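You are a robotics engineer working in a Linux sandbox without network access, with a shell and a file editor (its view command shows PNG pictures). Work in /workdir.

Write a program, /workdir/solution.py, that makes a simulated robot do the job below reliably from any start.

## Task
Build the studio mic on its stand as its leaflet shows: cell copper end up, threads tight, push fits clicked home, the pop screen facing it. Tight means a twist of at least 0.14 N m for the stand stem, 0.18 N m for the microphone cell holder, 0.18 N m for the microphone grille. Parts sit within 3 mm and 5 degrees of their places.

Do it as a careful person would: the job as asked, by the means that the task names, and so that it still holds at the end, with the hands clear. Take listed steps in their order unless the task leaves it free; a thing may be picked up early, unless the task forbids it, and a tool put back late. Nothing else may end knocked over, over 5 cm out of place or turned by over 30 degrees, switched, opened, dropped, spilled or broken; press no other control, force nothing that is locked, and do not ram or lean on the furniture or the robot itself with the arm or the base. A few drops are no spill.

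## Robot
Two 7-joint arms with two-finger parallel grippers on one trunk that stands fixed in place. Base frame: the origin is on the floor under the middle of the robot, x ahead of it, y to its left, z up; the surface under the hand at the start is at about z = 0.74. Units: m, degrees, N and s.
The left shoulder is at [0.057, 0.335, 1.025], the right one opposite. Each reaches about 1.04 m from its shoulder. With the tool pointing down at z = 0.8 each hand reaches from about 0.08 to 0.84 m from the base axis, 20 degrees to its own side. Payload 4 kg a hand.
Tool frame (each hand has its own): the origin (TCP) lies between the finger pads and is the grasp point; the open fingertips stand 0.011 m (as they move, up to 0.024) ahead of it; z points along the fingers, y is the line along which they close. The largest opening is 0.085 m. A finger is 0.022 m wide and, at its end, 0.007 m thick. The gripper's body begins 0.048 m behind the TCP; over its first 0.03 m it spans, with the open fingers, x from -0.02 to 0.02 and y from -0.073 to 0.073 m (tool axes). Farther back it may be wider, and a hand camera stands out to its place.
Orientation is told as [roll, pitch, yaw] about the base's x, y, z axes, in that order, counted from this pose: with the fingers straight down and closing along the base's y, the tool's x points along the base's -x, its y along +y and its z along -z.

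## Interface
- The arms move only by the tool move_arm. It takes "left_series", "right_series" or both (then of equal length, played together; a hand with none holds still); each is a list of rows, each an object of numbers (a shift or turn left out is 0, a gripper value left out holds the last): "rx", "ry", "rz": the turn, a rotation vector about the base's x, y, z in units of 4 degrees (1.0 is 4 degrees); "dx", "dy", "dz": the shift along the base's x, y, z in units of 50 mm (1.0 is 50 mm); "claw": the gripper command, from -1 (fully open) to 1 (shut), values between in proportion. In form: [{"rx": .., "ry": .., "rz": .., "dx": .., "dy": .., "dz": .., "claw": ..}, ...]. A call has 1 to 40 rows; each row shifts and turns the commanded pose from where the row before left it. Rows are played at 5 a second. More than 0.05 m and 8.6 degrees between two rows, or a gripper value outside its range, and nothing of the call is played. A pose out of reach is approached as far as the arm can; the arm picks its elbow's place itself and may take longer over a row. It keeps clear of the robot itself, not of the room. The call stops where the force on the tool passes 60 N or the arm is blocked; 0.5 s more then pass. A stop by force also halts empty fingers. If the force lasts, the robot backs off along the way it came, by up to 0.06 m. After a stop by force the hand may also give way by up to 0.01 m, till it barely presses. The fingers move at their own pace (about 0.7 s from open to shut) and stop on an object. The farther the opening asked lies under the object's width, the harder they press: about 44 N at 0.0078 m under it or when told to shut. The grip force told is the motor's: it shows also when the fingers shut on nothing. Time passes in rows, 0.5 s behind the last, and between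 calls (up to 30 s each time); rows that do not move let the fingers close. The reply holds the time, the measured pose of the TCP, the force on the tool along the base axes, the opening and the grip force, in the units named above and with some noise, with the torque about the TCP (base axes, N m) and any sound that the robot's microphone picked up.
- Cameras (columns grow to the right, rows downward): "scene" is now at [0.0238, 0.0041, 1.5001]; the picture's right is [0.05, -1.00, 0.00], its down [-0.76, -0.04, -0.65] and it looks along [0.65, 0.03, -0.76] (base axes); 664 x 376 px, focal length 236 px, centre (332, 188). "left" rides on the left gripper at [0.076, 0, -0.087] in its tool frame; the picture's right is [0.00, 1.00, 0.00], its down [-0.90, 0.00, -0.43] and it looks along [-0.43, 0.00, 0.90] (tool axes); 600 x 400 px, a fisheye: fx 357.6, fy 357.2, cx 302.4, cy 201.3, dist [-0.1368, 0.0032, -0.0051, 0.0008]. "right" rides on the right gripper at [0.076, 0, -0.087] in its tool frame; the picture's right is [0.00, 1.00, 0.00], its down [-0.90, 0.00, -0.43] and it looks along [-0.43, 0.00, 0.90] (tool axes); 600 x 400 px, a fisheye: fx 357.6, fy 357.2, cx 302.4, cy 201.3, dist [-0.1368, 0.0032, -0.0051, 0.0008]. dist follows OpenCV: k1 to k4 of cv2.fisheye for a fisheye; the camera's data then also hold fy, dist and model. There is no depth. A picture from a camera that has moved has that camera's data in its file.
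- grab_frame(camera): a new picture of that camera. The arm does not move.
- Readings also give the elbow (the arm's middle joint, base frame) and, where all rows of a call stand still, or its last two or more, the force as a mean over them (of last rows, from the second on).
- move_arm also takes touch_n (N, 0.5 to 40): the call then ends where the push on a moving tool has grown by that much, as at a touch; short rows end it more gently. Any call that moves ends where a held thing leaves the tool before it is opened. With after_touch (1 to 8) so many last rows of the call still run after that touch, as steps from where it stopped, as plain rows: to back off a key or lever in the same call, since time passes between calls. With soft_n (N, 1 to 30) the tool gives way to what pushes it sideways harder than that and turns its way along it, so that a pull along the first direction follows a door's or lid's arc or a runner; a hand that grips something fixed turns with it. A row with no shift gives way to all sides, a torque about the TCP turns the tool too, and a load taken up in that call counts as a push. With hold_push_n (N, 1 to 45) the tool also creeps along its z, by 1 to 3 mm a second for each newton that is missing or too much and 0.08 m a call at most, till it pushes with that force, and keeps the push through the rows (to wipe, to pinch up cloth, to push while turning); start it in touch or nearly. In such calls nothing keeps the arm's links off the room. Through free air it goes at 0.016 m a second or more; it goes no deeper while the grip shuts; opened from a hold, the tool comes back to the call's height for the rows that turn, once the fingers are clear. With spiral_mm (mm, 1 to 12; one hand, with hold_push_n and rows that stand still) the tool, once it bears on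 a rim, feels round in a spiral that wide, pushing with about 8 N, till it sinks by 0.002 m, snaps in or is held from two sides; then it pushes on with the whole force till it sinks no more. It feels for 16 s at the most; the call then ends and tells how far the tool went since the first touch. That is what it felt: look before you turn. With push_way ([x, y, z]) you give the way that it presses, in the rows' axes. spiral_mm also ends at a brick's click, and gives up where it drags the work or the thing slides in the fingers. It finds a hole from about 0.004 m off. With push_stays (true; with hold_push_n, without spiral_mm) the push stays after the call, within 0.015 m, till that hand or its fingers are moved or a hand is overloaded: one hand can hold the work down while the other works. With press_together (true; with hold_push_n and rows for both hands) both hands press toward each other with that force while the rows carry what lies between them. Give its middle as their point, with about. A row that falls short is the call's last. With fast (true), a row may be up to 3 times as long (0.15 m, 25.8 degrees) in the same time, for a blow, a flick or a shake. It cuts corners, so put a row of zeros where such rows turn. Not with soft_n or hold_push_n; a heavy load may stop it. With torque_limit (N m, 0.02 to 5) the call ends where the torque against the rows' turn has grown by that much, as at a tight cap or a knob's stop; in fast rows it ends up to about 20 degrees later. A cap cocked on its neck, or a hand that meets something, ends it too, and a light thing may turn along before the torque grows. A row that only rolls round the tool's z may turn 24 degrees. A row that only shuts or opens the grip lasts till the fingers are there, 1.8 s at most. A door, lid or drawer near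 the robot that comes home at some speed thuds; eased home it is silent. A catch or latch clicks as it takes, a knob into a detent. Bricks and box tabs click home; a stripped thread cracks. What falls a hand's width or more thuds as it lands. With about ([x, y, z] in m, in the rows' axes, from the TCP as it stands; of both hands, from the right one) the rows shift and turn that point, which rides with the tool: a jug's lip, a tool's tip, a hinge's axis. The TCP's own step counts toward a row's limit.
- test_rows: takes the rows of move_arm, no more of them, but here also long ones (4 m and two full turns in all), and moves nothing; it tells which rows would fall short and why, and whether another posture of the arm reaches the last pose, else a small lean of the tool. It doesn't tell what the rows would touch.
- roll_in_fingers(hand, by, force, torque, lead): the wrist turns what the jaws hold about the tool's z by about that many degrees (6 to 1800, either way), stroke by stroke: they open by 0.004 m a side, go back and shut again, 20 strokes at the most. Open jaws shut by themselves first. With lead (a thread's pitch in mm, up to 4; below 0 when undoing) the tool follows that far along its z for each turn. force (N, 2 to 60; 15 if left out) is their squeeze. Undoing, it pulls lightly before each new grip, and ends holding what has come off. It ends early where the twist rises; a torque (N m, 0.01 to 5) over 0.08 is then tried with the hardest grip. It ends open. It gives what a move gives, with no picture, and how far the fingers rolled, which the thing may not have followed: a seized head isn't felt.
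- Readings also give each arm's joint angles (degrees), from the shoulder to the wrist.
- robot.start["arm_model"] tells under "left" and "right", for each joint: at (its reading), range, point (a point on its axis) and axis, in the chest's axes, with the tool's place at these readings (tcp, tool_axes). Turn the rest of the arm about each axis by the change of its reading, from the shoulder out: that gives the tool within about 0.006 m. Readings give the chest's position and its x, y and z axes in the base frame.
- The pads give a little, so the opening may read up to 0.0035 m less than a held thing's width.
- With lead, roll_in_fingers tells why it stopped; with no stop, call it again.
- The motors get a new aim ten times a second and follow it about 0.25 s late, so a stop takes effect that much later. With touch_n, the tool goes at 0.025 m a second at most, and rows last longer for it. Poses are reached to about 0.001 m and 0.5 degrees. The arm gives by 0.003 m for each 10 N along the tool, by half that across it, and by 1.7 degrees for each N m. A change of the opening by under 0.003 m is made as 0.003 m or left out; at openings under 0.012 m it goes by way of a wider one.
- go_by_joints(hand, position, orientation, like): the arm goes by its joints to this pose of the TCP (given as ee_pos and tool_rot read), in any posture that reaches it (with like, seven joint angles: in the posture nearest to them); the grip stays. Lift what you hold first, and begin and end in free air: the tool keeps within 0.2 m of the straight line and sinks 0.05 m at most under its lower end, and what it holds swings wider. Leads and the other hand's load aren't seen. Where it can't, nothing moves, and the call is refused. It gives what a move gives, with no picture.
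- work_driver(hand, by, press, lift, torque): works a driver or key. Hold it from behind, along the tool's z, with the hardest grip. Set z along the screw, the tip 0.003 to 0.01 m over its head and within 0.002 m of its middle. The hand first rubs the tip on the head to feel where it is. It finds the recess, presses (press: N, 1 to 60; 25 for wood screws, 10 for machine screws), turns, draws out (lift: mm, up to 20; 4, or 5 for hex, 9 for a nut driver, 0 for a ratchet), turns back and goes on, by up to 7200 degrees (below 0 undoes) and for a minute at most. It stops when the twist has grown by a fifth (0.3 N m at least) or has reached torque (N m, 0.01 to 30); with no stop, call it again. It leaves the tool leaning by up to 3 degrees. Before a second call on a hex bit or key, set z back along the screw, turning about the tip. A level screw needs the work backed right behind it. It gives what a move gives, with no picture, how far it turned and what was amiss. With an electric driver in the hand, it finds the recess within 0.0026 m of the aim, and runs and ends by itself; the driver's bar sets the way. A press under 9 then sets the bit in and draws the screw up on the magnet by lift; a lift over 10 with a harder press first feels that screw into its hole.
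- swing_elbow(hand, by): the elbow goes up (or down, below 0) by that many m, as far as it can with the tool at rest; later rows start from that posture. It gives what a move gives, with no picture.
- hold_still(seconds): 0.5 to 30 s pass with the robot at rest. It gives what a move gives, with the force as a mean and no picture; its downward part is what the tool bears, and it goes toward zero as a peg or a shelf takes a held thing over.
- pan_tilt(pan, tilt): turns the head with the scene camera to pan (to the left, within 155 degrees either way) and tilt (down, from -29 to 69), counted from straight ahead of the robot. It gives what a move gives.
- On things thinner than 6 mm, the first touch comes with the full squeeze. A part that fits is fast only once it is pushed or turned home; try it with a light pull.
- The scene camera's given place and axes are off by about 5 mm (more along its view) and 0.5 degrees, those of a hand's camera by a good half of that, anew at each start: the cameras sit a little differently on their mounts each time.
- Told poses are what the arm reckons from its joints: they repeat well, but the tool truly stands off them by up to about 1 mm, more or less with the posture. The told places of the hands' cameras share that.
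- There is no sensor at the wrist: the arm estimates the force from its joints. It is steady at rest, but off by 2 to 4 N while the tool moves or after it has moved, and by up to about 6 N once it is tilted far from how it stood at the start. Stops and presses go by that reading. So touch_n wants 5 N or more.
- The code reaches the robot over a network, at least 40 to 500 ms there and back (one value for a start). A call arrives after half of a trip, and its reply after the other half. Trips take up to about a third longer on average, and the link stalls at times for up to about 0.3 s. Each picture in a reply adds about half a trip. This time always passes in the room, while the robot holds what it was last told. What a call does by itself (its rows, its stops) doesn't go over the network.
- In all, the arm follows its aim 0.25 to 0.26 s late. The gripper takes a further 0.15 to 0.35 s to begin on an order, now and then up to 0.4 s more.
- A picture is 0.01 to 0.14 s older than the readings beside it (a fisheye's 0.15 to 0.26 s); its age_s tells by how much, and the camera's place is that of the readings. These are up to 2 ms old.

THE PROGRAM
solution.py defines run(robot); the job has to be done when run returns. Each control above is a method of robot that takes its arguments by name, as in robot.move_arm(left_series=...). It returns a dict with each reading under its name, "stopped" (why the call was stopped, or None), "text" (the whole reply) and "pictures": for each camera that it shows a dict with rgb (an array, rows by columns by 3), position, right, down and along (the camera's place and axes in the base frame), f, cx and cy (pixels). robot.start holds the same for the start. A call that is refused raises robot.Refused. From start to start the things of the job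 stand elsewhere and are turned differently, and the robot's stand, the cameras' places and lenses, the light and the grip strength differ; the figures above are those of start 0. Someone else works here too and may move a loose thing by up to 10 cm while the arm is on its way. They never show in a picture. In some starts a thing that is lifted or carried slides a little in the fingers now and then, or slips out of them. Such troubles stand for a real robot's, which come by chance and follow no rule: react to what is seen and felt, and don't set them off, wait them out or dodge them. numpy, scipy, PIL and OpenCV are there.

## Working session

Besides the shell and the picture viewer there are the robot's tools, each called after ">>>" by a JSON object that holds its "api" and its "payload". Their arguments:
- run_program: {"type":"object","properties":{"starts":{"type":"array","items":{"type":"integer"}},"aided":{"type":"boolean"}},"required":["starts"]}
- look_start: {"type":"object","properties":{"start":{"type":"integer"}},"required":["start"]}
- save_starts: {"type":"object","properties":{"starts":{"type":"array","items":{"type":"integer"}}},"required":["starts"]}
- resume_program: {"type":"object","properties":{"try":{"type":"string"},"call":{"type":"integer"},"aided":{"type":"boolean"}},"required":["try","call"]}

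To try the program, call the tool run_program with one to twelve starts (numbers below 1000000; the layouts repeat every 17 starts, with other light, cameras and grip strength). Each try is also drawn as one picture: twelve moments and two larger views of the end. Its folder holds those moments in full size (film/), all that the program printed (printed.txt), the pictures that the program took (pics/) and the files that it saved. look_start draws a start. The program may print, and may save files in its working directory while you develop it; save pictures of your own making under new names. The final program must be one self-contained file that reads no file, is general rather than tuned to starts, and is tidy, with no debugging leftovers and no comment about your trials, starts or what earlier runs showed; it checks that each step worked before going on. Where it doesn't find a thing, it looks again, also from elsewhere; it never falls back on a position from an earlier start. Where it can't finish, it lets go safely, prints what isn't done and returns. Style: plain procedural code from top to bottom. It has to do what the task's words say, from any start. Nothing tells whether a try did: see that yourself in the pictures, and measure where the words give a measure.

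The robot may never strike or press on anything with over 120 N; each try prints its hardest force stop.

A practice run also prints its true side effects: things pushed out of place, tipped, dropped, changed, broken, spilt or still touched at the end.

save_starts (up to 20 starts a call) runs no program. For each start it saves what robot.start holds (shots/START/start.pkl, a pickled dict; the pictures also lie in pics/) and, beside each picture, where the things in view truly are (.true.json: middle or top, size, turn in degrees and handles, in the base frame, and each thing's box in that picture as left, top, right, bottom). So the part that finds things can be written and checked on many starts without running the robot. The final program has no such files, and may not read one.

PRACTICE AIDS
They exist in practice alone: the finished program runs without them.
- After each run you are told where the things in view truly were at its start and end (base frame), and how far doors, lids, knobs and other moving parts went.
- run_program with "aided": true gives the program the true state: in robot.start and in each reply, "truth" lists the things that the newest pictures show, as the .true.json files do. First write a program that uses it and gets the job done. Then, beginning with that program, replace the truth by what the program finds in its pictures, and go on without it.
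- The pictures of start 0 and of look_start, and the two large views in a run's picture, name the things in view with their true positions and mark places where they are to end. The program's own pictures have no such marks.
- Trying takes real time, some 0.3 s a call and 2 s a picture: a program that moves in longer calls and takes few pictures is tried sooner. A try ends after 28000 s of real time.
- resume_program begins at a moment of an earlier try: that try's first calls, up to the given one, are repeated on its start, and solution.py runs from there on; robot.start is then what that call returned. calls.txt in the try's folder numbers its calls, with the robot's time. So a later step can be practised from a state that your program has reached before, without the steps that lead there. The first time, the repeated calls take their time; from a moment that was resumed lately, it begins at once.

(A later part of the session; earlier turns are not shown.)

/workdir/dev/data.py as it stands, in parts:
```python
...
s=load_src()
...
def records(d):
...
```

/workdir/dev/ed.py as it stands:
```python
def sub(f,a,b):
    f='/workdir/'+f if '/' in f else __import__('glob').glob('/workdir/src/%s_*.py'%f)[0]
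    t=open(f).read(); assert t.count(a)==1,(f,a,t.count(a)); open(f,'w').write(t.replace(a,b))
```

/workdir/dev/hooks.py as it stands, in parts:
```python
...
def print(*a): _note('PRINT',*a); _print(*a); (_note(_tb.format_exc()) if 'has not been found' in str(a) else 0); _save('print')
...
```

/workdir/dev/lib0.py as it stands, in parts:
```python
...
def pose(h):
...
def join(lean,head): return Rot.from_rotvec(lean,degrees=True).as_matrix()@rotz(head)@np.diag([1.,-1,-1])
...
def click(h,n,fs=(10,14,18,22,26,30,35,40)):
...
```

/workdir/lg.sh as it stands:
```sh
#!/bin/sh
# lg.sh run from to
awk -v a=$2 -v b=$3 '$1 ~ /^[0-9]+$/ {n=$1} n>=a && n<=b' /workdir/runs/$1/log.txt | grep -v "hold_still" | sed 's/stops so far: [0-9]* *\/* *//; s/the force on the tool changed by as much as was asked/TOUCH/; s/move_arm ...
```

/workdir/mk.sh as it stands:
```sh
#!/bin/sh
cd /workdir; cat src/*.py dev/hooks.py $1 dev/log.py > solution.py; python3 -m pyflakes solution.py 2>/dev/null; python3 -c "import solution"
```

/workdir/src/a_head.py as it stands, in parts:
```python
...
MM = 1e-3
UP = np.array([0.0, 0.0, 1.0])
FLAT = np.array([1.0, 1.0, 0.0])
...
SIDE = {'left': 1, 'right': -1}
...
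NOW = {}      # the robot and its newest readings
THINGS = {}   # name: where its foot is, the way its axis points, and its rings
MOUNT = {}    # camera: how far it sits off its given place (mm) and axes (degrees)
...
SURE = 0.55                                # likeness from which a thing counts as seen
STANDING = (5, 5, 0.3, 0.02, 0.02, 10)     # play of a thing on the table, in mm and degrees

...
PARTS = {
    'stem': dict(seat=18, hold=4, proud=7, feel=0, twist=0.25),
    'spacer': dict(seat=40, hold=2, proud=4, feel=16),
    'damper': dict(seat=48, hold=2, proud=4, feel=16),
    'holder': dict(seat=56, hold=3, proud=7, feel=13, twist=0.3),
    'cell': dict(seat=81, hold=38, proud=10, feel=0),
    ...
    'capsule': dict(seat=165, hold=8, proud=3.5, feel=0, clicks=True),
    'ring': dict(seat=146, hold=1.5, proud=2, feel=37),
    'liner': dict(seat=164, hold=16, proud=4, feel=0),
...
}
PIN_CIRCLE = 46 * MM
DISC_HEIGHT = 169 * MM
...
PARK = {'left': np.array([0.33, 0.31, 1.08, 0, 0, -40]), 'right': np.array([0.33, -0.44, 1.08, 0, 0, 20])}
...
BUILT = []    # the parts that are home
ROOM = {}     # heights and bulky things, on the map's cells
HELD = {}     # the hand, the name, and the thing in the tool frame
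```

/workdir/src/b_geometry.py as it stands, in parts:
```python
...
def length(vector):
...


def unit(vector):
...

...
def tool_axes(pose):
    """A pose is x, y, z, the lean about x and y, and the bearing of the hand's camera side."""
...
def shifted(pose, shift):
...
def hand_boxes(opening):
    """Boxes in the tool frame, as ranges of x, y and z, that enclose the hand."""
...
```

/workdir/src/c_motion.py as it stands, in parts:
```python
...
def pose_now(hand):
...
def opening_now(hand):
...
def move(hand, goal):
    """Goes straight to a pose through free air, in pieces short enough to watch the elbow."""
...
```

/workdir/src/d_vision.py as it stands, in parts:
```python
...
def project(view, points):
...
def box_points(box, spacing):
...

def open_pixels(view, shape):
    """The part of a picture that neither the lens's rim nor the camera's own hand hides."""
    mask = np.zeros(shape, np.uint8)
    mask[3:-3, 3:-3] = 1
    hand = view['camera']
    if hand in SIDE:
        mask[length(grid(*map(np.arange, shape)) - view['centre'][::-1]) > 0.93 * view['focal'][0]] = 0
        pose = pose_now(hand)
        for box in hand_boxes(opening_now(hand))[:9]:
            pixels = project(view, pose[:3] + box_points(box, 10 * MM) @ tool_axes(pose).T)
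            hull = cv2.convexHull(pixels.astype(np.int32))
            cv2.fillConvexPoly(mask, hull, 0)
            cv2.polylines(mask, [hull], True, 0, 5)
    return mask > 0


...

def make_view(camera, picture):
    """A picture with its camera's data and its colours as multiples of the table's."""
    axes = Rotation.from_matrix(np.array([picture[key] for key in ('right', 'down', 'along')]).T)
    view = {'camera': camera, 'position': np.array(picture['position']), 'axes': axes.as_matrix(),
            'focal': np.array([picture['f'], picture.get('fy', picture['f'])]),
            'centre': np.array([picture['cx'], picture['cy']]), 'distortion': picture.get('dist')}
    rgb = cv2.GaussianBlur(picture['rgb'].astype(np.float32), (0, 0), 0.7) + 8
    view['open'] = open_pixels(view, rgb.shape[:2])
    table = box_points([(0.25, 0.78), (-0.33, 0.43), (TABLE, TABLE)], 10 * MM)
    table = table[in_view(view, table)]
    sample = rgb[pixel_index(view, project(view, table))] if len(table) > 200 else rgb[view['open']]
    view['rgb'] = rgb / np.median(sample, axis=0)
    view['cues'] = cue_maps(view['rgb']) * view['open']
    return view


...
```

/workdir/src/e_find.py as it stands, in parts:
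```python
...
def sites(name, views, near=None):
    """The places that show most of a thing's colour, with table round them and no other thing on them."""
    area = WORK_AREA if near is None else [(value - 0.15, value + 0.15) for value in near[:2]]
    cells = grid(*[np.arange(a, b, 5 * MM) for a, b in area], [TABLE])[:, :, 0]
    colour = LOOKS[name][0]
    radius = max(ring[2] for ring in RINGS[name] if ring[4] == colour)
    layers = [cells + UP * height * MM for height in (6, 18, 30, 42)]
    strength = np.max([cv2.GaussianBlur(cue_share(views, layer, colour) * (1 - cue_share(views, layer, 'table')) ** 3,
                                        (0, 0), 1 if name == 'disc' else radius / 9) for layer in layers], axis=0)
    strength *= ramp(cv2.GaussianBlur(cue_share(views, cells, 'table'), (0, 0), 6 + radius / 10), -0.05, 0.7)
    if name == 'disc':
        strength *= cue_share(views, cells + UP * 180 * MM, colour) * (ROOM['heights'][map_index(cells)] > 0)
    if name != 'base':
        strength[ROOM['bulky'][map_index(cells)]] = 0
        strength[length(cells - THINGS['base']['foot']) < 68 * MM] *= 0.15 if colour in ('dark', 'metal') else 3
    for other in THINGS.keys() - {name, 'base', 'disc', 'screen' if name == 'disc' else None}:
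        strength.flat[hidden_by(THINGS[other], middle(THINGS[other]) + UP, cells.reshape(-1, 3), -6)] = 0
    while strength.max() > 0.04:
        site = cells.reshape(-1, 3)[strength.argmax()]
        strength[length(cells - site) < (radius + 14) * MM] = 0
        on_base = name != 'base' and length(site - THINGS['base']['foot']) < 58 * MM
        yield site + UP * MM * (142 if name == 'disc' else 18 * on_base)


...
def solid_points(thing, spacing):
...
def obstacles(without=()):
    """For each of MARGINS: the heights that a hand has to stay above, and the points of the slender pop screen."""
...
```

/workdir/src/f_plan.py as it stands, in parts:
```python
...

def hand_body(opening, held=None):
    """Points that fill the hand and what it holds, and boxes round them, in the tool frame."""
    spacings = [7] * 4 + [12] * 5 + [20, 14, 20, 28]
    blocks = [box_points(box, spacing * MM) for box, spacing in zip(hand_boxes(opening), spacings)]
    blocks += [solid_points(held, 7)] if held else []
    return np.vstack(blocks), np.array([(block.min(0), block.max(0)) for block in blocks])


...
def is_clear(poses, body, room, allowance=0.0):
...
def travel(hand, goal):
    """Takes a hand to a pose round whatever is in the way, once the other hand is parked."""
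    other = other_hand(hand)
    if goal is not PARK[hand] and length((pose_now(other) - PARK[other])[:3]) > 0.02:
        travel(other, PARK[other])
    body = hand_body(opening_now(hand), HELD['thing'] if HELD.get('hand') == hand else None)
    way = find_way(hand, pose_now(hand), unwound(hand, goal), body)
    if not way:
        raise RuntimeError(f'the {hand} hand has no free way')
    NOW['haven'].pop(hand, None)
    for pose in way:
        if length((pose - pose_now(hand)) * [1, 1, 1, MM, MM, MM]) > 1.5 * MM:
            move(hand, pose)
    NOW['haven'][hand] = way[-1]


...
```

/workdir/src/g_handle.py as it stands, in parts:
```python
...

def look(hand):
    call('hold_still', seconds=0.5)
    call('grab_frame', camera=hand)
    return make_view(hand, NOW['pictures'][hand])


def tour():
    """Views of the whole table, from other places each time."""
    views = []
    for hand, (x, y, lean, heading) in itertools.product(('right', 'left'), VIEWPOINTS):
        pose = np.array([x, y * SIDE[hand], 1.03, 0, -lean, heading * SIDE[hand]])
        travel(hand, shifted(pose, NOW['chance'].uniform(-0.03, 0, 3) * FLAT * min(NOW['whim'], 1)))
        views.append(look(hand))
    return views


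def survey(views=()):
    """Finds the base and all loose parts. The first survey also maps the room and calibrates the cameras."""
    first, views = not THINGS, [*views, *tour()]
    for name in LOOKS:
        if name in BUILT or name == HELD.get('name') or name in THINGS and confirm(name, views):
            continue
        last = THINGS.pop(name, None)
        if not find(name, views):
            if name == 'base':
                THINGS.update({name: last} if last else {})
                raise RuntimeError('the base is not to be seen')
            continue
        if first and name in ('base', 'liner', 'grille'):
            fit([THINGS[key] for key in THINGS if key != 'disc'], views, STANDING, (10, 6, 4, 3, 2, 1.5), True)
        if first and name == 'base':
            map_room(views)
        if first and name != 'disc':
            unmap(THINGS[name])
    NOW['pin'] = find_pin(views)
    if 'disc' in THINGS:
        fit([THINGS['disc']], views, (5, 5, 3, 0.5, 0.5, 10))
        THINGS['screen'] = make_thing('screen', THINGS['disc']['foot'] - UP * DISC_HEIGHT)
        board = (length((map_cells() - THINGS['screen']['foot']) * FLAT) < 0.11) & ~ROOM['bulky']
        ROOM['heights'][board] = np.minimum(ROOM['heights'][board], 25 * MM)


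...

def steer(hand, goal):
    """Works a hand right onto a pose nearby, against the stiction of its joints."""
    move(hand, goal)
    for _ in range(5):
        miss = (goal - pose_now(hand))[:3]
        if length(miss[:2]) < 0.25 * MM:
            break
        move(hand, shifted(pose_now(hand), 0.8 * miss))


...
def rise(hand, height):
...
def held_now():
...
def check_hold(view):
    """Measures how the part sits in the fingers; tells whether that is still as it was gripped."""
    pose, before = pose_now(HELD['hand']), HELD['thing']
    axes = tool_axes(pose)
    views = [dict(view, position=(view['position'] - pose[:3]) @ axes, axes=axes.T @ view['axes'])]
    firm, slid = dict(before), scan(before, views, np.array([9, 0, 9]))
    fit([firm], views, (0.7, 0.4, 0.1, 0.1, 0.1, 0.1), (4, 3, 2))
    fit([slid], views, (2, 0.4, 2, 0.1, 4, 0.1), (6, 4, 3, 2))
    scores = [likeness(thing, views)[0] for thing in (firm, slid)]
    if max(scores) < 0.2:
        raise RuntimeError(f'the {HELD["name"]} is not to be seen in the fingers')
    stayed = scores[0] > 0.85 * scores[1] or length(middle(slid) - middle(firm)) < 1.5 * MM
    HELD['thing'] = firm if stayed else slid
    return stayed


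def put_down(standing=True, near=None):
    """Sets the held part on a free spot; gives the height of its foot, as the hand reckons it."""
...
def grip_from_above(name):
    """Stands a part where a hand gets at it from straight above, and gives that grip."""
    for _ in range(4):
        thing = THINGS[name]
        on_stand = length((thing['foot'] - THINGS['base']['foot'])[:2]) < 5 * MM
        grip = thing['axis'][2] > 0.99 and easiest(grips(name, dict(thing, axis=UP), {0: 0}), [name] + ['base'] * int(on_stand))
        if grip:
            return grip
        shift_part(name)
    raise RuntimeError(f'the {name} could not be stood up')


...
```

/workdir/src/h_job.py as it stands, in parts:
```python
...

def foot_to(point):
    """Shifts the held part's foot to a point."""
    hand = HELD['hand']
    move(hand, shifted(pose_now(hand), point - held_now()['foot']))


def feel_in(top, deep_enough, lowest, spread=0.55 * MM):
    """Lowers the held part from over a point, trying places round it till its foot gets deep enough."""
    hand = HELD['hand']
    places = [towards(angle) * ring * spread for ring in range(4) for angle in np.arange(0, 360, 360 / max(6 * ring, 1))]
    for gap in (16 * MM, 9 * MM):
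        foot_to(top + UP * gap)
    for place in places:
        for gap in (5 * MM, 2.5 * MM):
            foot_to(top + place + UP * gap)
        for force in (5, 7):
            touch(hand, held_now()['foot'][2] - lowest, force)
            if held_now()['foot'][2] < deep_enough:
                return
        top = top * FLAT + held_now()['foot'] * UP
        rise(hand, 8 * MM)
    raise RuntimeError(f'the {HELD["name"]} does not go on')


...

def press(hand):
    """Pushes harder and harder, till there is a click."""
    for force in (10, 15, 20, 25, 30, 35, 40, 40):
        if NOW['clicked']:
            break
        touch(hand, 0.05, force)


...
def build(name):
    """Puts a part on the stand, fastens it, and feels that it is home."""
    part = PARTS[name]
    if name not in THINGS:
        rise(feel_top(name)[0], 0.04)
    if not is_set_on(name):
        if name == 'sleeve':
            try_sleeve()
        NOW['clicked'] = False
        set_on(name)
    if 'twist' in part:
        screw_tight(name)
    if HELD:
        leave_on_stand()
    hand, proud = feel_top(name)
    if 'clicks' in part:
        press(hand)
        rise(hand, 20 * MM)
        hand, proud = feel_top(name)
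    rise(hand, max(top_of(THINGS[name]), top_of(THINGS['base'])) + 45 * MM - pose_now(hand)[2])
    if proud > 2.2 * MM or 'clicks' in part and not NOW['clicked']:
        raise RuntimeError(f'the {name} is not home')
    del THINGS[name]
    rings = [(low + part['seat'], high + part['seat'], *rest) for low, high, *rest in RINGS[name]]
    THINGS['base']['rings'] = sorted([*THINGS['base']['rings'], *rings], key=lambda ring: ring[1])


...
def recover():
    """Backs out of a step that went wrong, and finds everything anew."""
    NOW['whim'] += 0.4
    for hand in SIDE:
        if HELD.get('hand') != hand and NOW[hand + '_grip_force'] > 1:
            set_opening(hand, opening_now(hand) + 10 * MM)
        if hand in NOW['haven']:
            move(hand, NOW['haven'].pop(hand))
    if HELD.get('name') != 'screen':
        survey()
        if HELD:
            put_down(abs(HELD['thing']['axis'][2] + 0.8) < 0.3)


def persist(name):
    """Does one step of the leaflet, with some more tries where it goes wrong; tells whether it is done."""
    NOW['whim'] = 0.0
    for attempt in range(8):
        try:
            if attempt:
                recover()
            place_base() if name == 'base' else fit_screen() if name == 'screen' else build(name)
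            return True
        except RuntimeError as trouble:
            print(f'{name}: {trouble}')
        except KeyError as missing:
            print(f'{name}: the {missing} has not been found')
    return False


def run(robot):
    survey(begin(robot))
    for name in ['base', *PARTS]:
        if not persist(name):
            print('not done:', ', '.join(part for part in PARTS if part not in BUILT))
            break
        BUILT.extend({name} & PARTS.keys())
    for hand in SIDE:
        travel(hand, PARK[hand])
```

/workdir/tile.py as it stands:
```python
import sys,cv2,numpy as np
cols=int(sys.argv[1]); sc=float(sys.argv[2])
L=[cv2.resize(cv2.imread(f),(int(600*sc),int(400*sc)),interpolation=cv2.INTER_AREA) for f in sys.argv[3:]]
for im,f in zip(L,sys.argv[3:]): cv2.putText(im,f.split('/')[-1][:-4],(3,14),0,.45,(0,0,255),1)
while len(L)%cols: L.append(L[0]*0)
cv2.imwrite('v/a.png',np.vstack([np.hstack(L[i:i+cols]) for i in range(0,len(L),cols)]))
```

```bash
cd /workdir && cat > dev/tc.py <<'E'
# compact trace: run from to [only touches]
from data import *
d='/workdir/runs/'+sys.argv[1]; a,b=int(sys.argv[2]),int(sys.argv[3]); p0=None; o=[]
for n,name,kw,r,pics in records(d):
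    if n>b: break
    if n<a or name!='move_arm': continue
    h='left' if 'left_series' in kw else 'right'; p=np.array(r[h+'_ee_pos'])
    if len(sys.argv)>4 and 'touch_n' not in kw: continue
    if p0 is None: p0=p*[1,1,0]+[0,0,.74]
    o.append('%d%s %.1f,%.1f,%.1f F%.0f,%.0f,%.0f'%(n,'t%d'%kw['touch_n'] if 'touch_n' in kw else '',*((p-p0)*1e3),*r[h+'_wrist_force'])+''.join(' '+l[7:] for l in r['text'].splitlines() if l.startswith('heard')))
print(' | '.join(o))
E
python3 dev/tc.py 036_start26 194 224; echo; python3 dev/tc.py 036_start26 337 354; echo; python3 dev/tc.py 036_start42 309 330; echo;  python3 dev/tc.py 036_start42 698 715; echo; python3 dev/tc.py 036_start26 898 930; grep -h "^308\|^697\|^897" runs/036_*/notes.txt
```

```text
194 0.0,0.0,69.9 F0,-1,1 | 195 -0.4,0.2,61.2 F2,2,1 | 196 -0.3,0.0,58.7 F1,1,1 | 197 -0.1,-0.1,55.7 F0,0,0 | 198t5 -0.5,0.6,50.4 F0,2,0 | 199t7 -0.5,0.6,50.4 F1,2,1 | 200 1.0,-0.2,62.1 F1,-2,4 | 201 0.0,0.7,55.2 F-0,-0,4 | 202 0.1,0.7,55.2 F-2,0,7 | 203t5 0.1,0.5,54.9 F1,-1,-1 | 204t7 -0.6,0.9,54.1 F-0,-1,-1 | 205 -0.2,0.7,62.6 F2,0,1 | 206 -0.4,0.7,59.4 F1,-0,-0 | 207 0.7,0.7,56.0 F1,0,0 | 208t5 0.8,0.6,54.9 F1,0,2 | 209t7 0.4,0.7,54.8 F0,1,1 | 210 0.4,1.0,62.5 F1,-2,0 | 211 -0.3,0.7,60.3 F1,-1,1 | 212 -0.4,0.3,57.0 F2,-1,-0 | 213t5 -0.8,0.6,54.2 F1,-1,2 | 214t7 -1.1,0.5,53.0 F0,-1,2 | 215 -0.3,-0.3,62.1 F1,0,1 | 216 -1.4,0.6,57.8 F0,-1,1 | 217 -0.6,0.4,55.6 F-0,-0,-0 | 218t5 -0.9,0.7,54.1 F-1,0,0 | 219t7 -0.8,0.6,53.2 F1,1,-0 | 220 -0.9,0.9,62.1 F-1,0,0 | 221 -0.1,-1.7,57.8 F0,-0,1 | 222 -0.3,0.3,56.2 F0,0,-0 | 223t5 -1.2,0.8,53.2 F0,-0,0 | 224t7 -1.5,1.2,50.0 F1,0,-0

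337 0.0,0.0,105.7 F1,0,1 | 338 0.0,-0.3,98.3 F1,1,2 | 339 -0.8,-0.3,94.6 F-2,2,-0 | 340 0.3,-0.7,92.5 F0,0,1 | 341t5 -0.1,-0.7,90.6 F-0,-0,1 | 342t7 -0.3,-0.4,86.9 F-0,0,1 | 343 0.6,-1.2,97.1 F1,0,2 | 344 -1.3,0.6,89.9 F1,-0,1 | 345 -0.2,-0.4,88.2 F-2,1,1 | 346t5 -0.8,-0.2,87.0 F-3,0,2 | 347t7 -0.8,-0.2,87.0 F-4,0,3 | 348 3.4,-1.3,99.0 F-0,-0,5 | 349 -1.5,0.2,88.4 F3,-2,0 | 350 -1.2,0.4,88.6 F2,-2,0 | 351t5 -1.2,0.0,87.0 F1,-2,1 | 352t7 -1.2,0.0,87.0 F0,-2,2 | 353 -2.5,1.4,87.3 F0,-1,-2 | 354 0.3,-0.2,99.4 F-0,-0,-1

309 0.0,0.0,104.4 F-1,-1,-1 | 310 0.8,-1.3,97.8 F-1,-0,1 | 311 0.8,-0.2,93.7 F-1,0,-0 | 312 0.9,-0.1,91.1 F-1,-1,-0 | 313t5 0.7,-0.4,86.0 F-1,0,1 | 314t7 0.7,-0.4,85.9 F-1,0,1 | 315 0.9,-0.4,94.0 F-0,-0,-1 | 316 0.7,-0.3,91.1 F-1,0,-0 | 317 0.7,-0.3,91.1 F-2,-0,6 | 318t5 0.7,-0.3,91.1 F-1,0,0 | 319t7 0.7,-0.4,91.1 F-1,0,0 | 320 1.4,-0.5,99.5 F-1,0,-3 | 321 0.7,-0.8,95.0 F-1,-1,-2 | 322 0.8,0.7,93.9 F-1,-1,-2 | 323t5 1.1,0.2,90.9 F-2,-0,-0 | 324t7 1.1,0.1,90.9 F-2,-0,-0 | 325 0.5,0.3,99.4 F-2,1,-2 | 326 0.7,0.2,95.4 F-2,-1,-2 | 327 -0.5,0.3,93.2 F-1,-1,-1 | 328t5 -0.2,0.3,91.0 F-1,-1,-0 | 329t7 -0.3,0.2,91.0 F-1,-1,-0 | 330 -0.3,0.4,98.9 F-1,-0,-2

698 0.0,0.0,119.0 F-0,0,-0 | 699 -0.1,1.2,111.2 F-0,-1,-0 | 700 -0.8,-0.4,107.3 F-0,-0,-2 | 701 -0.2,0.8,104.8 F-0,-0,-1 | 702t5 0.1,0.2,100.0 F-2,-0,0 | 703t7 0.1,0.2,100.0 F-1,-0,-2 | 704 0.0,0.7,107.7 F-1,-1,-1 | 705 -0.1,-0.4,105.0 F-1,-0,-2 | 706 1.2,0.9,102.8 F-2,0,-2 | 707t5 0.6,0.4,99.9 F0,-0,-2 | 708t7 0.7,0.3,99.9 F-0,-0,-1 | 709 0.1,0.8,107.6 F-0,0,-2 | 710 0.5,0.5,105.1 F-0,1,-1 | 711 -0.1,0.4,102.4 F-1,-1,-1 | 712t5 0.3,0.6,100.1 F-0,-1,-0 | 713t7 0.3,0.6,100.1 F0,-1,-0 | 714 -0.2,0.8,107.6 F1,-1,-1 | 715 0.0,1.1,105.0 F0,0,-1

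898 0.0,0.0,227.6 F-0,-0,-1 | 899 -0.9,-0.9,220.6 F-1,-0,1 | 900 -0.9,-1.2,215.9 F-1,-0,1 | 901 -0.9,-1.1,214.3 F-1,-0,2 | 902t5 -0.9,-1.3,187.5 F-0,-1,1 | 903t7 -0.8,-1.3,187.4 F-0,-1,2 | 904 -1.0,-1.4,195.4 F-1,1,1 | 905 -0.1,-0.1,192.9 F-0,0,1 | 906 -0.3,-1.5,189.2 F-1,0,1 | 907t5 -0.1,-1.2,187.9 F-1,0,1 | 908t7 -0.1,-1.2,187.8 F-1,-0,1 | 909 -0.1,-1.4,196.2 F-0,0,1 | 910 -1.2,0.1,192.2 F-0,0,3 | 911 0.5,-0.4,189.9 F-0,-0,2 | 912t5 0.3,-0.4,188.1 F-0,-0,3 | 913t7 0.2,-0.5,187.9 F-0,-0,3 | 914 0.1,-0.8,196.0 F-0,-0,1 | 915 -1.3,-0.5,192.8 F-0,-0,1 | 916 -1.1,-0.5,190.8 F0,-1,1 | 917t5 -1.0,-0.7,187.5 F-0,-0,2 | 918t7 -1.0,-0.7,187.5 F-1,-1,1 | 919 -1.1,0.2,195.6 F-1,-0,0 | 920 -1.3,-1.3,192.1 F-1,-0,1 | 921 -1.3,-1.3,190.2 F-0,-1,1 | 922t5 -1.0,-1.1,187.4 F-1,-1,1 | 923t7 -0.9,-1.1,187.1 F-1,-1,1 | 924 -1.0,-1.0,195.2 F-1,-0,0 | 925 -1.1,-1.1,192.2 F-1,-0,1 | 926 -1.4,-1.2,189.8 F-1,-1,1 | 927t5 -0.8,-1.3,187.6 F-1,-1,1 | 928t7 -0.6,-1.3,187.3 F-1,-0,1 | 929 -0.8,-1.5,195.3 F-0,0,1 | 930 -1.2,-1.3,192.1 F0,0,1
897 1653  hold ring True 0.66 [-1.7,0.8,24.5] [-1.1,-1.1,0.7] tilt0.0
897 1653  confirm base True 0.79 [-0.3,-0.7,-0.1] tilt0.0 yaw2
897 1653 lineup ring relerr [0.8,0.4] crown-whole [0.0,0.0]
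308 644  hold holder True 0.71 [-0.3,0.5,24.8] [0.5,-0.3,0.0] tilt1.0
308 644  confirm base True 0.75 [0.7,-1.2,-2.3] tilt0.0 yaw104
308 644 lineup holder relerr [0.3,-0.6] crown-whole [-0.0,0.0]
697 1335  hold preamp True 0.73 [0.8,0.5,36.4] [0.5,-0.4,-0.5] tilt0.0
697 1335  confirm sleeve True 0.49 [1.2,-1.1,0.0] tilt180.0
697 1335 lineup preamp relerr [0.7,-0.8] crown-whole [-0.0,0.0]
```

```bash
cd /workdir && head -24 dev/e13.py; grep -h -i "ring" runs/02[5-9]*/printed.txt | grep -v "above\|g2" | cut -c1-200 | head -20; python3 dev/tc.py 036_start26 898 1084 t | tr '|' '\n' | grep t7 | awk '{print $2}' | xargs; python3 dev/tc.py 036_start42 1348 1534 t | tr '|' '\n' | grep t7 | awk '{print $2}' | xargs;  python3 tile.py 2 1 runs/036_start26/c0897.png runs/036_start42/c1347.png
```

```text
def run(robot):
    begin(robot); h='left'; leave(h,'ring',0.043); shift(h,[0,0,.03]); park(h); h='right'
    b=np.array(T['base']['centre']); p=np.array([b[0],b[1],0.74+0.172+tip(.025)])
    mv(h,p+[0,0,.04],down(-60)); grip(h,.04); mv(h,p)
    for hd in (-60,30,-60,30):
        mv(h,pose(h)[0],down(hd)); a=pose(h)[0]; grip(h,0); upd(robot.hold_still(seconds=.5)); print('probe',hd,a,pose(h)[0],S['r']['right_wrist_force']); grip(h,.04)
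    ax=pose(h)[0]; shift(h,[0,0,.04])
    c=np.array(T['liner']['centre']); p=np.array([c[0],c[1],0.74+0.016+tip(.03)])
    mv(h,p+[0,0,0.2],down(-60)); grip(h,0.05); mv(h,p); grip(h,0.030); grip(h,.045); exact(h,pose(h)[0],down(30)); grip(h,0.0308); brief('liner',h); z=pose(h)[0][2]; shift(h,[0,0,.21]); snap(h,'held_liner')
    mv(h,[ax[0],ax[1],z+.2],down(30)); exact(h,np.array([ax[0],ax[1],z+.189]),down(30)); snap(h,'above_liner'); tt('liner')
    shift(h,[0,0,-0.022],step=.002); brief('down',h); tt('liner'); leave(h,'liner',0.032); shift(h,[0,0,.03]); tt('liner')
    c=np.array(T['grille']['centre']); mv(h,[c[0],c[1],0.98])
    z=take(h,'grille',0.012,0.042,30); place(h,'grille',z,0.198,30); screw(h,'grille',.25); yaws(); shift(h,[0,0,.05]); park(h); h='left'
    c=np.array(T['screen']['centre']); p=np.array([c[0],c[1],0.935]); hd=T['screen']['yaw']
    mv(h,[c[0]-.03,c[1],1.0],down(hd)); grip(h,.05); mv(h,[c[0],c[1],.985]); mv(h,p); snap(h,'pop0'); grip(h,0); brief('pop',h); shift(h,[0,0,.03],step=.003); snap(h,'pop1'); tt('screen')
    a=T['base']['yaw']-90; q=b+rotz(a)[:,0]*.049; q[2]=0.935+.006+.013+.005
    mv(h,[.53,.12,.98]); mv(h,[.53,-.11,.98],down(a+90)); mv(h,q+[0,-.02,0]); robot.hold_still(seconds=.5); snap(h,'pop2'); exact(h,q,down(a+90)); robot.hold_still(seconds=.5); snap(h,'pop3')
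    print('POP',[round(float(tch(h,.03,f)-.935+.012),4) for f in (5,8)]); tt('screen'); brief('',h)
   truth ring [0.634, -0.026, 0.907] 159.0 1 [0.903, 0.911]
RING [0.1634, 0.1633, 0.1631, 0.1467]
   truth ring [0.634, -0.026, 0.891] 159.0 1 [0.886, 0.895]
   truth ring [0.634, -0.027, 0.908] 159.0 0 [0.904, 0.912]
RING [0.1628, 0.1627, 0.1626, 0.1618]
   truth ring [0.634, -0.027, 0.906] 159.0 3 [0.901, 0.912]
   truth ring [0.633, -0.026, 0.891] 159.0 1 [0.886, 0.895]
0.1,0.0,187.4 0.8,0.1,187.8 1.1,0.8,187.9 -0.1,0.6,187.5 0.0,0.2,187.1 0.3,0.0,187.3 0.9,0.1,187.7 1.1,0.3,187.9 0.1,1.1,188.4 0.9,1.0,188.0 0.7,0.5,187.8 0.2,0.8,187.6 -0.3,0.9,187.8 0.5,0.6,187.1 0.1,0.4,187.1 -0.1,0.1,187.3 0.8,-0.3,187.6 0.9,-0.3,187.7 0.8,-0.2,187.8 1.7,0.9,188.3 1.6,1.0,188.7 1.3,1.2,188.4 0.9,2.4,188.7 0.4,1.3,187.9 0.2,2.0,188.5 0.0,1.6,187.9 -0.1,0.8,187.4 -0.8,0.5,187.5 -0.4,0.7,187.6 -0.8,-0.1,187.3 0.3,-0.4,187.3 0.4,-0.6,187.4 0.8,-0.5,187.6 0.4,-0.6,187.6 0.9,-0.2,187.6 1.3,0.0,187.7 2.0,0.7,187.9
0.1,0.0,186.5 0.2,-0.2,187.1 0.5,0.6,187.1 0.0,0.6,186.9 0.1,0.5,186.9 0.0,0.1,186.5 0.8,0.3,187.3 1.7,0.6,186.6 1.0,0.6,186.6 0.8,0.7,186.1 0.7,1.3,186.5 0.1,1.2,187.0 0.1,0.7,186.8 -0.2,0.0,186.8 -1.0,-0.3,187.2 -1.3,-0.4,187.5 0.5,-1.1,186.7 1.0,-0.3,186.8 1.6,-0.2,186.7 1.8,0.4,186.5 2.1,0.8,186.7 1.3,0.7,186.2 1.4,0.7,186.1 0.4,0.7,186.0 0.8,1.1,186.1 -0.6,1.6,187.6 -0.2,0.8,185.9 -0.8,0.5,186.6 -0.4,0.4,186.4 -1.2,-0.4,186.7 -1.5,-0.5,186.9 -0.9,-0.5,187.1 -0.5,-1.1,186.4 -0.1,-0.4,186.8 1.1,-1.3,187.2 1.8,-0.5,187.0 1.3,-0.3,186.7
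```

View /workdir/v/a.png

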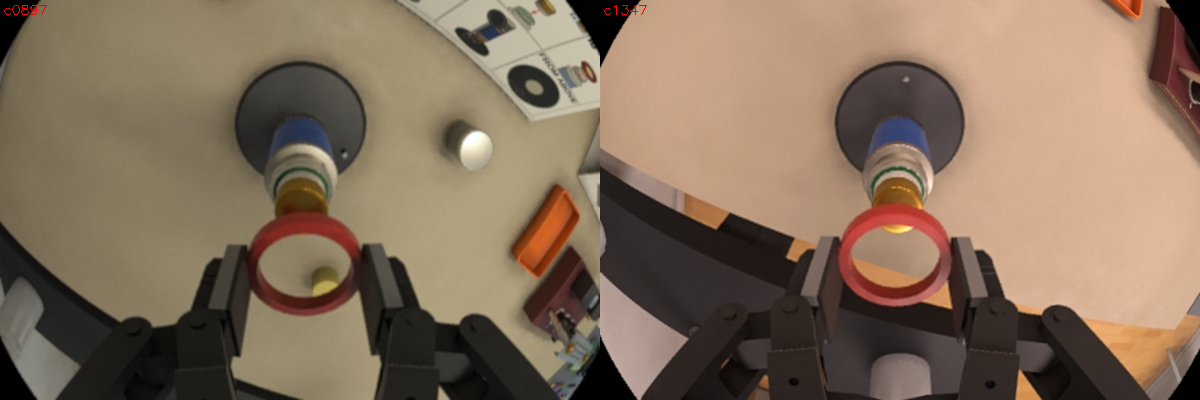

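```bash
cd /workdir && grep "survey" runs/036_start*/notes.txt | grep -v "\[\]" | cut -c6-; ./lg.sh 036_start26 538 546 150; grep -B3 "^546" runs/036_start26/notes.txt | head -3;  grep -h -B1 "left the tool" runs/036_start42/log.txt | cut -c1-150; python3 tile.py 2 1 $(ls runs/036_start26/c05[34]*.png) runs/036_start26/c0621.png
```

```text
036_start26/notes.txt:397 739 survey missing ['holder', 'cell']
036_start26/notes.txt:1126 1930 survey missing ['ring']
036_start26/notes.txt:1341 2204 survey missing ['ring']
036_start26/notes.txt:1489 2400 survey missing ['ring']
036_start26/notes.txt:1761 2744 survey missing ['ring']
036_start26/notes.txt:1969 3011 survey missing ['ring']
036_start26/notes.txt:2070 3148 survey missing ['ring']
036_start42/notes.txt:537 940 survey missing ['holder']
036_start42/notes.txt:932 1656 survey missing ['preamp']
036_start42/notes.txt:1578 2637 survey missing ['ring']
036_start42/notes.txt:1857 3026 survey missing ['ring']
538 1099.7 right=16 touch_n=10 p[0.3937,0.0059,0.7737] r[0.3,-35.0,-6.1] q[61,44,-7,118,85,38,30] ey-0.08 F[-0.1,-0.6,0.2] Mz-0.17 w0.0604
539 1100.5 right=1 p[0.3937,0.0056,0.7728] r[0.3,-35.0,-6.1] q[61,45,-7,118,85,38,30] ey-0.08 F[0.1,-0.4,0.2] Mz-0.12 w0.0604
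540 1101.4 right=1 p[0.395,0.0064,0.7727] r[0.3,-35.0,-6.2] q[61,45,-7,118,85,38,30] ey-0.07 F[0.0,0.1,-0.1] Mz-0.23 w0.0604
541 1102.2 right=1 p[0.3938,0.0055,0.7727] r[0.3,-35.0,-6.1] q[61,45,-7,118,85,38,30] ey-0.08 F[-0.2,-0.1,0.0] Mz-0.16 w0.0604
542 1103.0 right=1 p[0.3937,0.0067,0.7728] r[0.3,-35.0,-6.2] q[61,45,-7,118,85,38,30] ey-0.08 F[0.1,0.2,0.1] Mz-0.07 w0.0604
543 1103.8 right=1 p[0.3947,0.005,0.7725] r[0.3,-35.0,-6.1] q[61,45,-7,118,85,38,30] ey-0.07 F[0.1,-0.1,0.1] Mz-0.1 w0.0604
544 1104.6 right=1 p[0.3938,0.0065,0.773] r[0.3,-35.0,-6.1] q[61,45,-7,118,85,38,30] ey-0.07 F[0.3,0.0,0.3] Mz-0.11 w0.0604
545 1106.2 right=1 p[0.3938,0.0063,0.7727] r[0.3,-35.0,-6.1] q[61,45,-7,118,85,38,30] ey-0.07 F[0.2,0.0,0.2] Mz-0.1 w0.0
546 1107.6 right=1 p[0.3938,0.0064,0.7727] r[0.3,-35.0,-6.1] q[61,45,-7,118,85,38,30] ey-0.07 F[0.1,0.0,0.1] Mz-0.11 w0.0524
# PRINT sleeve: the fingers did not get hold of the sleeve
528 1080 STEP sleeve
528 1080 take sleeve right [-3.0, -35.0, 174.0] c2.9
536 1095  confirm sleeve True 0.92 [1.2,0.2,-0.4] tilt90.0
1263 2195.4 move_arm left=3 p[0.4716,0.0532,0.8447] r[0.0,-0.1,150.1] q[27,38,-11,92,9,50,-12] ey0.22 F[-0.9,0.0,-2.0] Mz0.26 w0.0428 | 
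1264 2196.2 move_arm left=4 p[0.4697,0.0482,0.8478] r[0.0,0.0,148.5] q[27,38,-12,92,9,51,-11] ey0.22 F[-0.8,0.3,-0.7] Mz0.19 w0.0088 | heard: thud / s
--
1863 3037.7 swing_elbow hand=left by=0.1 p[0.3305,0.31,1.0799] r[-0.2,0.2,139.6] q[40,-7,31,106,4,80,31] ey0.37 F[-0.8,-0.5,-1.2] Mz0.16 w0.0188 | lef
1864 3039.4 move_arm right=9 p[0.3854,-0.3528,1.0338] r[0.0,-0.2,-156.2] q[36,4,43,106,-3,71,32] ey-0.32 F[-0.9,0.5,-0.5] Mz-0.1 w0.0 | heard: thud / 
--
2160 3467.0 move_arm right=1 p[0.3301,-0.44,1.0798] r[0.3,0.1,-160.2] q[21,-5,40,104,3,80,38] ey-0.35 F[-2.3,0.3,0.5] Mz-0.16 w0.0652 | 
2161 3469.8 move_arm left=8 p[0.3736,0.0573,1.0336] r[0.0,-0.2,124.4] q[31,16,-13,90,4,74,11] ey0.27 F[-0.1,0.4,0.1] Mz0.14 w0.0228 | heard: thud / st
--
2216 3561.6 move_arm left=3 p[0.3356,0.0914,0.8461] r[0.0,-14.9,170.1] q[35,32,-1,106,-7,55,-21] ey0.21 F[-0.8,-1.3,-0.7] Mz0.21 w0.0424 | 
2217 3563.7 move_arm left=3 p[0.3283,0.017,0.8452] r[-0.4,-14.9,179.8] q[42,36,0,99,-11,57,-35] ey0.17 F[0.0,-0.3,0.1] Mz0.29 w0.0316 | heard: thud / 
```

View /workdir/v/a.png

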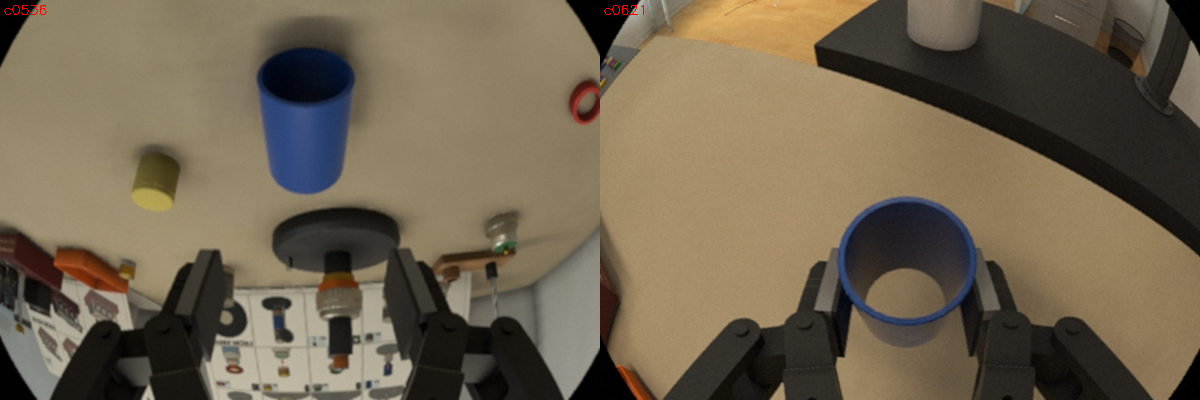

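```bash
cd /workdir && cat > dev/sm.py <<'E'
from data import *
R=[]
for d in glob.glob('/workdir/runs/03[56]_*'):
    last={}; prev={}
    for n,name,kw,r,pics in records(d):
        if 'left_ee_pos' not in r: 
            if d.endswith('036_start26') and 530<n<570: print(n,[x['centre'] for x in r['truth'] if 'sleeve' in x['name']],end=' ')
            continue
        for h in s.SIDE:
            p=np.array(r[h+'_ee_pos'])*1e3
            if h+'_series' in kw and h in last:
                c=np.array([[x.get(k,0) for k in('dx','dy','dz','rx','ry','rz')] for x in kw[h+'_series']]).sum(0)*[50,50,50,4,4,4]
                if 'touch_n' not in kw and s.length(c[3:])<.01 and 0<s.length(c[:2])<3 and abs(c[2])<12 and s.length(np.array(r[h+'_wrist_force']))<3.5: R.append(np.r_[c[:3],p-last[h],prev.get(h,[0,0,0])])
                prev[h]=c[:3]
            last[h]=p
R=np.array(R); c=R[:,:2]; m=R[:,3:5]; L=s.length(c); al=(m*c).sum(1)/L; ac=np.cross(np.c_[c,0*L],np.c_[m,0*L])[:,2]/L; print()
for tag,k in (('level',abs(R[:,2])<1),('down,down',(R[:,2]<-1.5)&(R[:,8]<-1.5)),('up,down',(R[:,2]<-1.5)&(R[:,8]>1.5))):
    for t2,k2 in (('same',(c*R[:,6:8]).sum(1)>0),('rev',(c*R[:,6:8]).sum(1)<=0)):
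        print(tag,t2,' | '.join('%.2f: %.2f±%.2f x%.2f n%d'%(L[j].mean(),al[j].mean(),al[j].std(),ac[j].std(),j.sum()) for a,b in ((0,.2),(.2,.4),(.4,.7),(.7,1.1),(1.1,3)) for j in [k&k2&(L>a)&(L<=b)] if j.sum()>2))
E
python3 dev/sm.py
```

```text
536 [[0.411, 0.004, 0.761]] 554 [[0.498, 0.048, 0.761]] 557 [[0.498, 0.048, 0.761]] 561 [[0.498, 0.048, 0.761]] 565 [[0.498, 0.048, 0.761]] 568 [[0.498, 0.048, 0.761]] 
level same 0.30: 0.65±0.54 x0.37 n66 | 0.52: 1.10±0.49 x0.38 n34 | 0.80: 1.36±0.43 x0.25 n13
level rev 0.31: 0.25±0.38 x0.24 n46 | 0.56: 0.80±0.57 x0.39 n98 | 0.80: 1.40±0.36 x0.37 n46 | 1.27: 1.45±0.36 x0.21 n11
down,down same 0.14: 0.10±0.30 x0.29 n11 | 0.28: 0.42±0.42 x0.28 n30 | 0.53: 1.01±0.38 x0.38 n42 | 0.80: 1.42±0.36 x0.41 n23 | 1.26: 1.99±0.42 x0.31 n4
down,down rev 0.12: 0.19±0.26 x0.24 n21 | 0.30: 0.33±0.37 x0.34 n44 | 0.54: 0.76±0.52 x0.39 n124 | 0.86: 1.33±0.33 x0.38 n95 | 1.30: 1.91±0.43 x0.39 n27
up,down same 
up,down rev 0.13: 0.18±0.36 x0.33 n8 | 0.30: 0.20±0.49 x0.31 n49 | 0.55: 0.64±0.50 x0.48 n88 | 0.88: 1.23±0.43 x0.41 n121 | 1.47: 2.13±0.78 x0.49 n108
```

```bash
cd /workdir && grep -h -B2 "fell short of its aim" runs/036_start26/log.txt | sed 's/stops so far: [0-9]* *\/* *//; s/move_arm //'| grep -v "^--\|^#" | cut -c1-230 | head -10; tail -5 runs/036_start42/log.txt | cut -c1-200
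```

```text
353 680.0 left=1 p[0.6,0.0141,0.8273] r[0.2,-0.3,149.3] q[27,55,-6,60,6,65,-3] ey0.18 F[0.1,-1.4,-1.9] Mz0.14 w0.0417 | 
354 681.0 left=1 p[0.6028,0.0125,0.8394] r[0.2,-0.1,149.3] q[27,54,-6,59,5,67,-3] ey0.18 F[-0.5,-0.3,-1.0] Mz0.1 w0.0417 | 
1296 2145.8 right=1 p[0.599,0.0168,0.9273] r[0.2,-0.4,-147.8] q[37,52,13,47,-10,82,4] ey-0.13 F[3.1,0.8,-7.1] Mz-0.22 w0.0428 | 
1297 2147.4 right=1 p[0.599,0.0178,0.939] r[0.2,0.0,-147.7] q[37,52,13,46,-10,84,4] ey-0.13 F[0.0,-0.1,1.9] Mz-0.23 w0.0428 | 
1443 2339.0 right=1 p[0.5985,0.0165,0.9271] r[0.2,-0.2,-147.9] q[35,52,6,47,-4,81,2] ey-0.15 F[3.4,-0.4,-7.1] Mz-0.27 w0.0423 | 
1444 2340.5 right=1 p[0.5982,0.017,0.9384] r[0.1,0.2,-147.8] q[35,51,6,47,-4,82,2] ey-0.15 F[-0.2,0.3,1.5] Mz-0.25 w0.0423 | 
1924 2953.8 right=1 p[0.5997,0.0175,0.9266] r[0.4,-0.5,-147.4] q[36,52,10,46,-8,82,3] ey-0.14 F[0.8,-2.4,-9.8] Mz-0.24 w0.0423 | 
1925 2955.3 right=1 p[0.6003,0.0194,0.939] r[0.3,0.0,-147.4] q[36,52,10,45,-8,84,3] ey-0.14 F[-0.5,0.1,1.4] Mz-0.33 w0.0423 | 
2025 3091.0 right=1 p[0.6,0.0167,0.9286] r[-0.2,-0.6,-132.4] q[40,53,20,46,-16,84,22] ey-0.12 F[1.8,2.7,-8.4] Mz-0.27 w0.0428 | 
2026 3091.8 right=1 p[0.601,0.0158,0.938] r[-0.1,-0.2,-132.4] q[39,52,20,45,-16,85,22] ey-0.12 F[-0.2,0.5,0.7] Mz-0.29 w0.0428 | 
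2481 3924.0 move_arm right=12 touch_n=5 p[0.419,-0.1947,0.9274] r[0.1,0.0,125.8] q[35,18,19,109,-7,54,-67] ey-0.26 F[-0.3,1.8,1.2] Mz-0.18 w0.0428 | stopped in row 4 (right hand): the force on the too
2482 3925.8 move_arm right=18 touch_n=7 p[0.419,-0.1946,0.9273] r[0.0,0.0,125.8] q[35,18,19,109,-7,54,-67] ey-0.26 F[-0.2,1.9,0.9] Mz-0.16 w0.0428 | stopped in row 5 (right hand): the force on the too
2483 3926.8 move_arm right=1 p[0.4194,-0.195,0.9356] r[0.0,0.0,125.8] q[35,18,19,108,-7,55,-67] ey-0.26 F[-1.2,1.3,0.6] Mz-0.23 w0.0428 | 
# PRINT ring: the ring does not go on
# PRINT not done: ring, liner, grille, screen
```

```bash
cd /workdir && PYTHONPATH=dev python3 - <<'E'
from ed import sub
sub('a',"STANDING = (5, 5, 0.3, 0.02, 0.02, 10) ","STANDING = (5, 5, 0.01, 0.01, 0.01, 10)")
sub('a',"hold=1.5, proud=2, feel=37","hold=1.5, proud=19, feel=37")
sub('a',"PIN_CIRCLE =","TRIES = 10\nPIN_CIRCLE =")
sub('g',"views, STANDING, (10, 6, 4, 3, 2, 1.5), True)","views, STANDING, (10, 6, 4, 3, 2, 1.5), calibrate=True)")
sub('g',"(0.7, 0.4, 0.1, 0.1, 0.1, 0.1)","(0.7, 0.4, 0.01, 0.02, 0.02, 0.02)")
sub('g','''def steer(hand, goal):
    """Works a hand right onto a pose nearby, against the stiction of its joints."""''','''def nudge(hand, shift):
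    """Shifts a hand; short sideways steps are asked for less, since the arm overdoes them."""
    sideways = shift * FLAT
    move(hand, shifted(pose_now(hand), shift - unit(sideways) * min(0.4 * length(sideways), 0.6 * MM)))


def steer(hand, goal):
    """Works a hand right onto a pose nearby."""''')
sub('g',"""        if length(miss[:2]) < 0.25 * MM:
            break
        move(hand, shifted(pose_now(hand), 0.8 * miss))""","""        if length(miss[:2]) < 0.3 * MM:
            break
        nudge(hand, miss)""")
sub('g',"for _ in range(5):\n        miss","for _ in range(4):\n        miss")
sub('h','''def foot_to(point):
    """Shifts the held part's foot to a point."""
    hand = HELD['hand']
    move(hand, shifted(pose_now(hand), point - held_now()['foot']))


''','')
sub('h',"foot_to(top + UP * gap)","nudge(hand, top + UP * gap - held_now()['foot'])")
sub('h',"foot_to(top + place + UP * gap)","nudge(hand, top + place + UP * gap - held_now()['foot'])")
sub('h',"spread=0.55 * MM","spread=0.7 * MM")
sub('h',"for ring in range(4) for angle in np.arange(0, 360, 360 / max(6 * ring, 1))","for ring, count in enumerate((1, 6, 9)) for angle in range(0, 360, 360 // count)")
sub('d',"def open_pixels(view, shape):","def open_pixels(view, shape, held):")
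sub('d',"nor the camera's own hand hides","nor the camera's own hand, with what it holds, hides")
sub('d',"""        for box in hand_boxes(opening_now(hand))[:9]:
            pixels = project(view, pose[:3] + box_points(box, 10 * MM) @ tool_axes(pose).T)""","""        blocks = [box_points(box, 10 * MM) for box in hand_boxes(opening_now(hand))[:9]]
        for block in blocks + ([solid_points(held, 7)] if held else []):
            pixels = project(view, pose[:3] + block @ tool_axes(pose).T)""")
sub('d',"def make_view(camera, picture):","def make_view(camera, picture, held=None):")
sub('d',"open_pixels(view, rgb.shape[:2])","open_pixels(view, rgb.shape[:2], held)")
sub('g',"def look(hand):","def look(hand, held=None):")
sub('g',"NOW['pictures'][hand])","NOW['pictures'][hand], held)")
sub('g',"views.append(look(hand))","views.append(look(hand, load_of(hand)))")
sub('f',"def hand_body(",'''def load_of(hand):
    return HELD['thing'] if HELD.get('hand') == hand else None


def hand_body(''')
sub('f',"""HELD['thing'] if HELD.get('hand') == hand else None)
""","""load_of(hand))
    for _ in range(3):
        if not is_clear(pose_now(hand)[None], body, obstacles()[-1], MM):
            rise(hand, 0.025)
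""")
sub('h','''def press(hand):
    """Pushes harder and harder, till there is a click."""
    for force in (10, 15, 20, 25, 30, 35, 40, 40):''','''def press(hand, forces=(10, 15, 20, 25, 30, 35, 40, 40)):
    """Pushes harder and harder, till there is a click."""
    for force in forces:''')
sub('h',"""    if 'clicks' in part:
        press(hand)
""","""    if 'clicks' in part or proud > 2.5 * MM:
        press(hand) if 'clicks' in part else press(hand, (10, 16))
""")
sub('h',"if proud > 2.2 * MM or","if proud > 2.5 * MM or")
sub('h',"""    if HELD.get('name') != 'screen':
        survey()
        if HELD:
            put_down(abs(HELD['thing']['axis'][2] + 0.8) < 0.3)
""","""    if HELD.get('name') != 'screen':
        try:
            if HELD:
                put_down(HELD['thing']['axis'][2] < -0.45)
        finally:
            survey()
""")
sub('h',"range(8):\n        try","range(TRIES):\n        try")
sub('h',"""    survey(begin(robot))
    for name in ['base', *PARTS]:
        if not persist(name):
            print('not done:', ', '.join(part for part in PARTS if part not in BUILT))
            break
        BUILT.extend({name} & PARTS.keys())
    for hand in SIDE:
        travel(hand, PARK[hand])
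""","""    try:
        survey(begin(robot))
        for name in ['base', *PARTS]:
            if not persist(name):
                recover()
                break
            BUILT.extend({name} & PARTS.keys())
        for hand in SIDE:
            travel(hand, PARK[hand])
    except RuntimeError as trouble:
        print(trouble)
    print('not done:', ', '.join(name for name in PARTS if name not in BUILT) or 'nothing')
""")
E
echo "TRIES=4" >> dev/hooks.py
cat > rs.sh <<'E'
#!/bin/sh
# rs.sh run step : builds a solution that goes on from the saved state
cd /workdir; f=$(ls runs/$1/state_$2*.pkl | head -1); echo $f
cat > /tmp/resume.py <<F

def begin(robot):
    for a,b in zip((THINGS,MOUNT,ROOM,HELD,BUILT,NOW),_pk.load(open('/workdir/$f','rb'))): a.extend(b) if a is BUILT else a.update(b)
    NOW.update(robot.start,robot=robot); return 'skip'
_sv,_ps,_done=survey,persist,[]
def survey(v=()):
    if v=='skip': _done.extend(BUILT)
    else: _sv(v)
def persist(n): return True if n in _done or n=='base' and _done else _ps(n)
F
./mk.sh /tmp/resume.py
E
chmod +x rs.sh; (python3 dev/t4.py 0 > /tmp/a0 & python3 dev/t4.py 1 > /tmp/a1; wait; cat /tmp/a0 /tmp/a1 | head -5;  cat /tmp/a0 /tmp/a1 | grep -c "MISS\|POST"); ./rs.sh 036_start26 ring; sed -n 853,855p runs/036_start26/calls.txt | cut -c1-100
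```

```text
34 bas 76 dam 88 rin 84 pre 64 sle 67 lin 89 z0.9212 a0.5 dis 73 hol 74 ste 86 spa 82 cap 81 gri 84 cel 69 pin 0.62 -0.3 45.8 24s
36 bas 71 dam 86 rin 82 pre 70 sle 81 lin 86 z0.9216 a5.4 dis 72 ERR4 hol 78 ste 86 spa 88 cap 75 gri 81 cel 65 pin 0.62 0.6 45.6 24s
38 bas 69 dam 84 rin 79 pre 69 sle 83 lin 92 z0.9211 a1.3 dis 79 hol 81 ste 83 spa 85 cap 78 gri 79 cel 69 pin 0.64 -0.0 46.0 22s
40 bas 70 dam 91 rin 82 pre 67 sle 84 lin 91 z0.9220 a1.2 dis 69 hol 77 ste 84 spa 81 cap 79 gri 84 cel 69 pin 0.67 -0.1 46.1 24s
42 bas 65 dam 87 rin 80 pre 67 sle 84 lin 86 z0.9209 a0.9 dis 82 hol 77 ste 81 spa 80 cap 76 gri 80 cel 71 pin 0.71 -0.1 45.8 22s
0
runs/036_start26/state_ring_854.pkl
853 1583.9 s move_arm
854 1584.7 s move_arm
855 1587.6 s move_arm
```

```bash
cd /workdir && sed -i "s/(142 if name == 'disc'/(144 if name == 'disc'/" src/e_find.py && ./rs.sh 036_start26 ring
```

```text
runs/036_start26/state_ring_854.pkl
```

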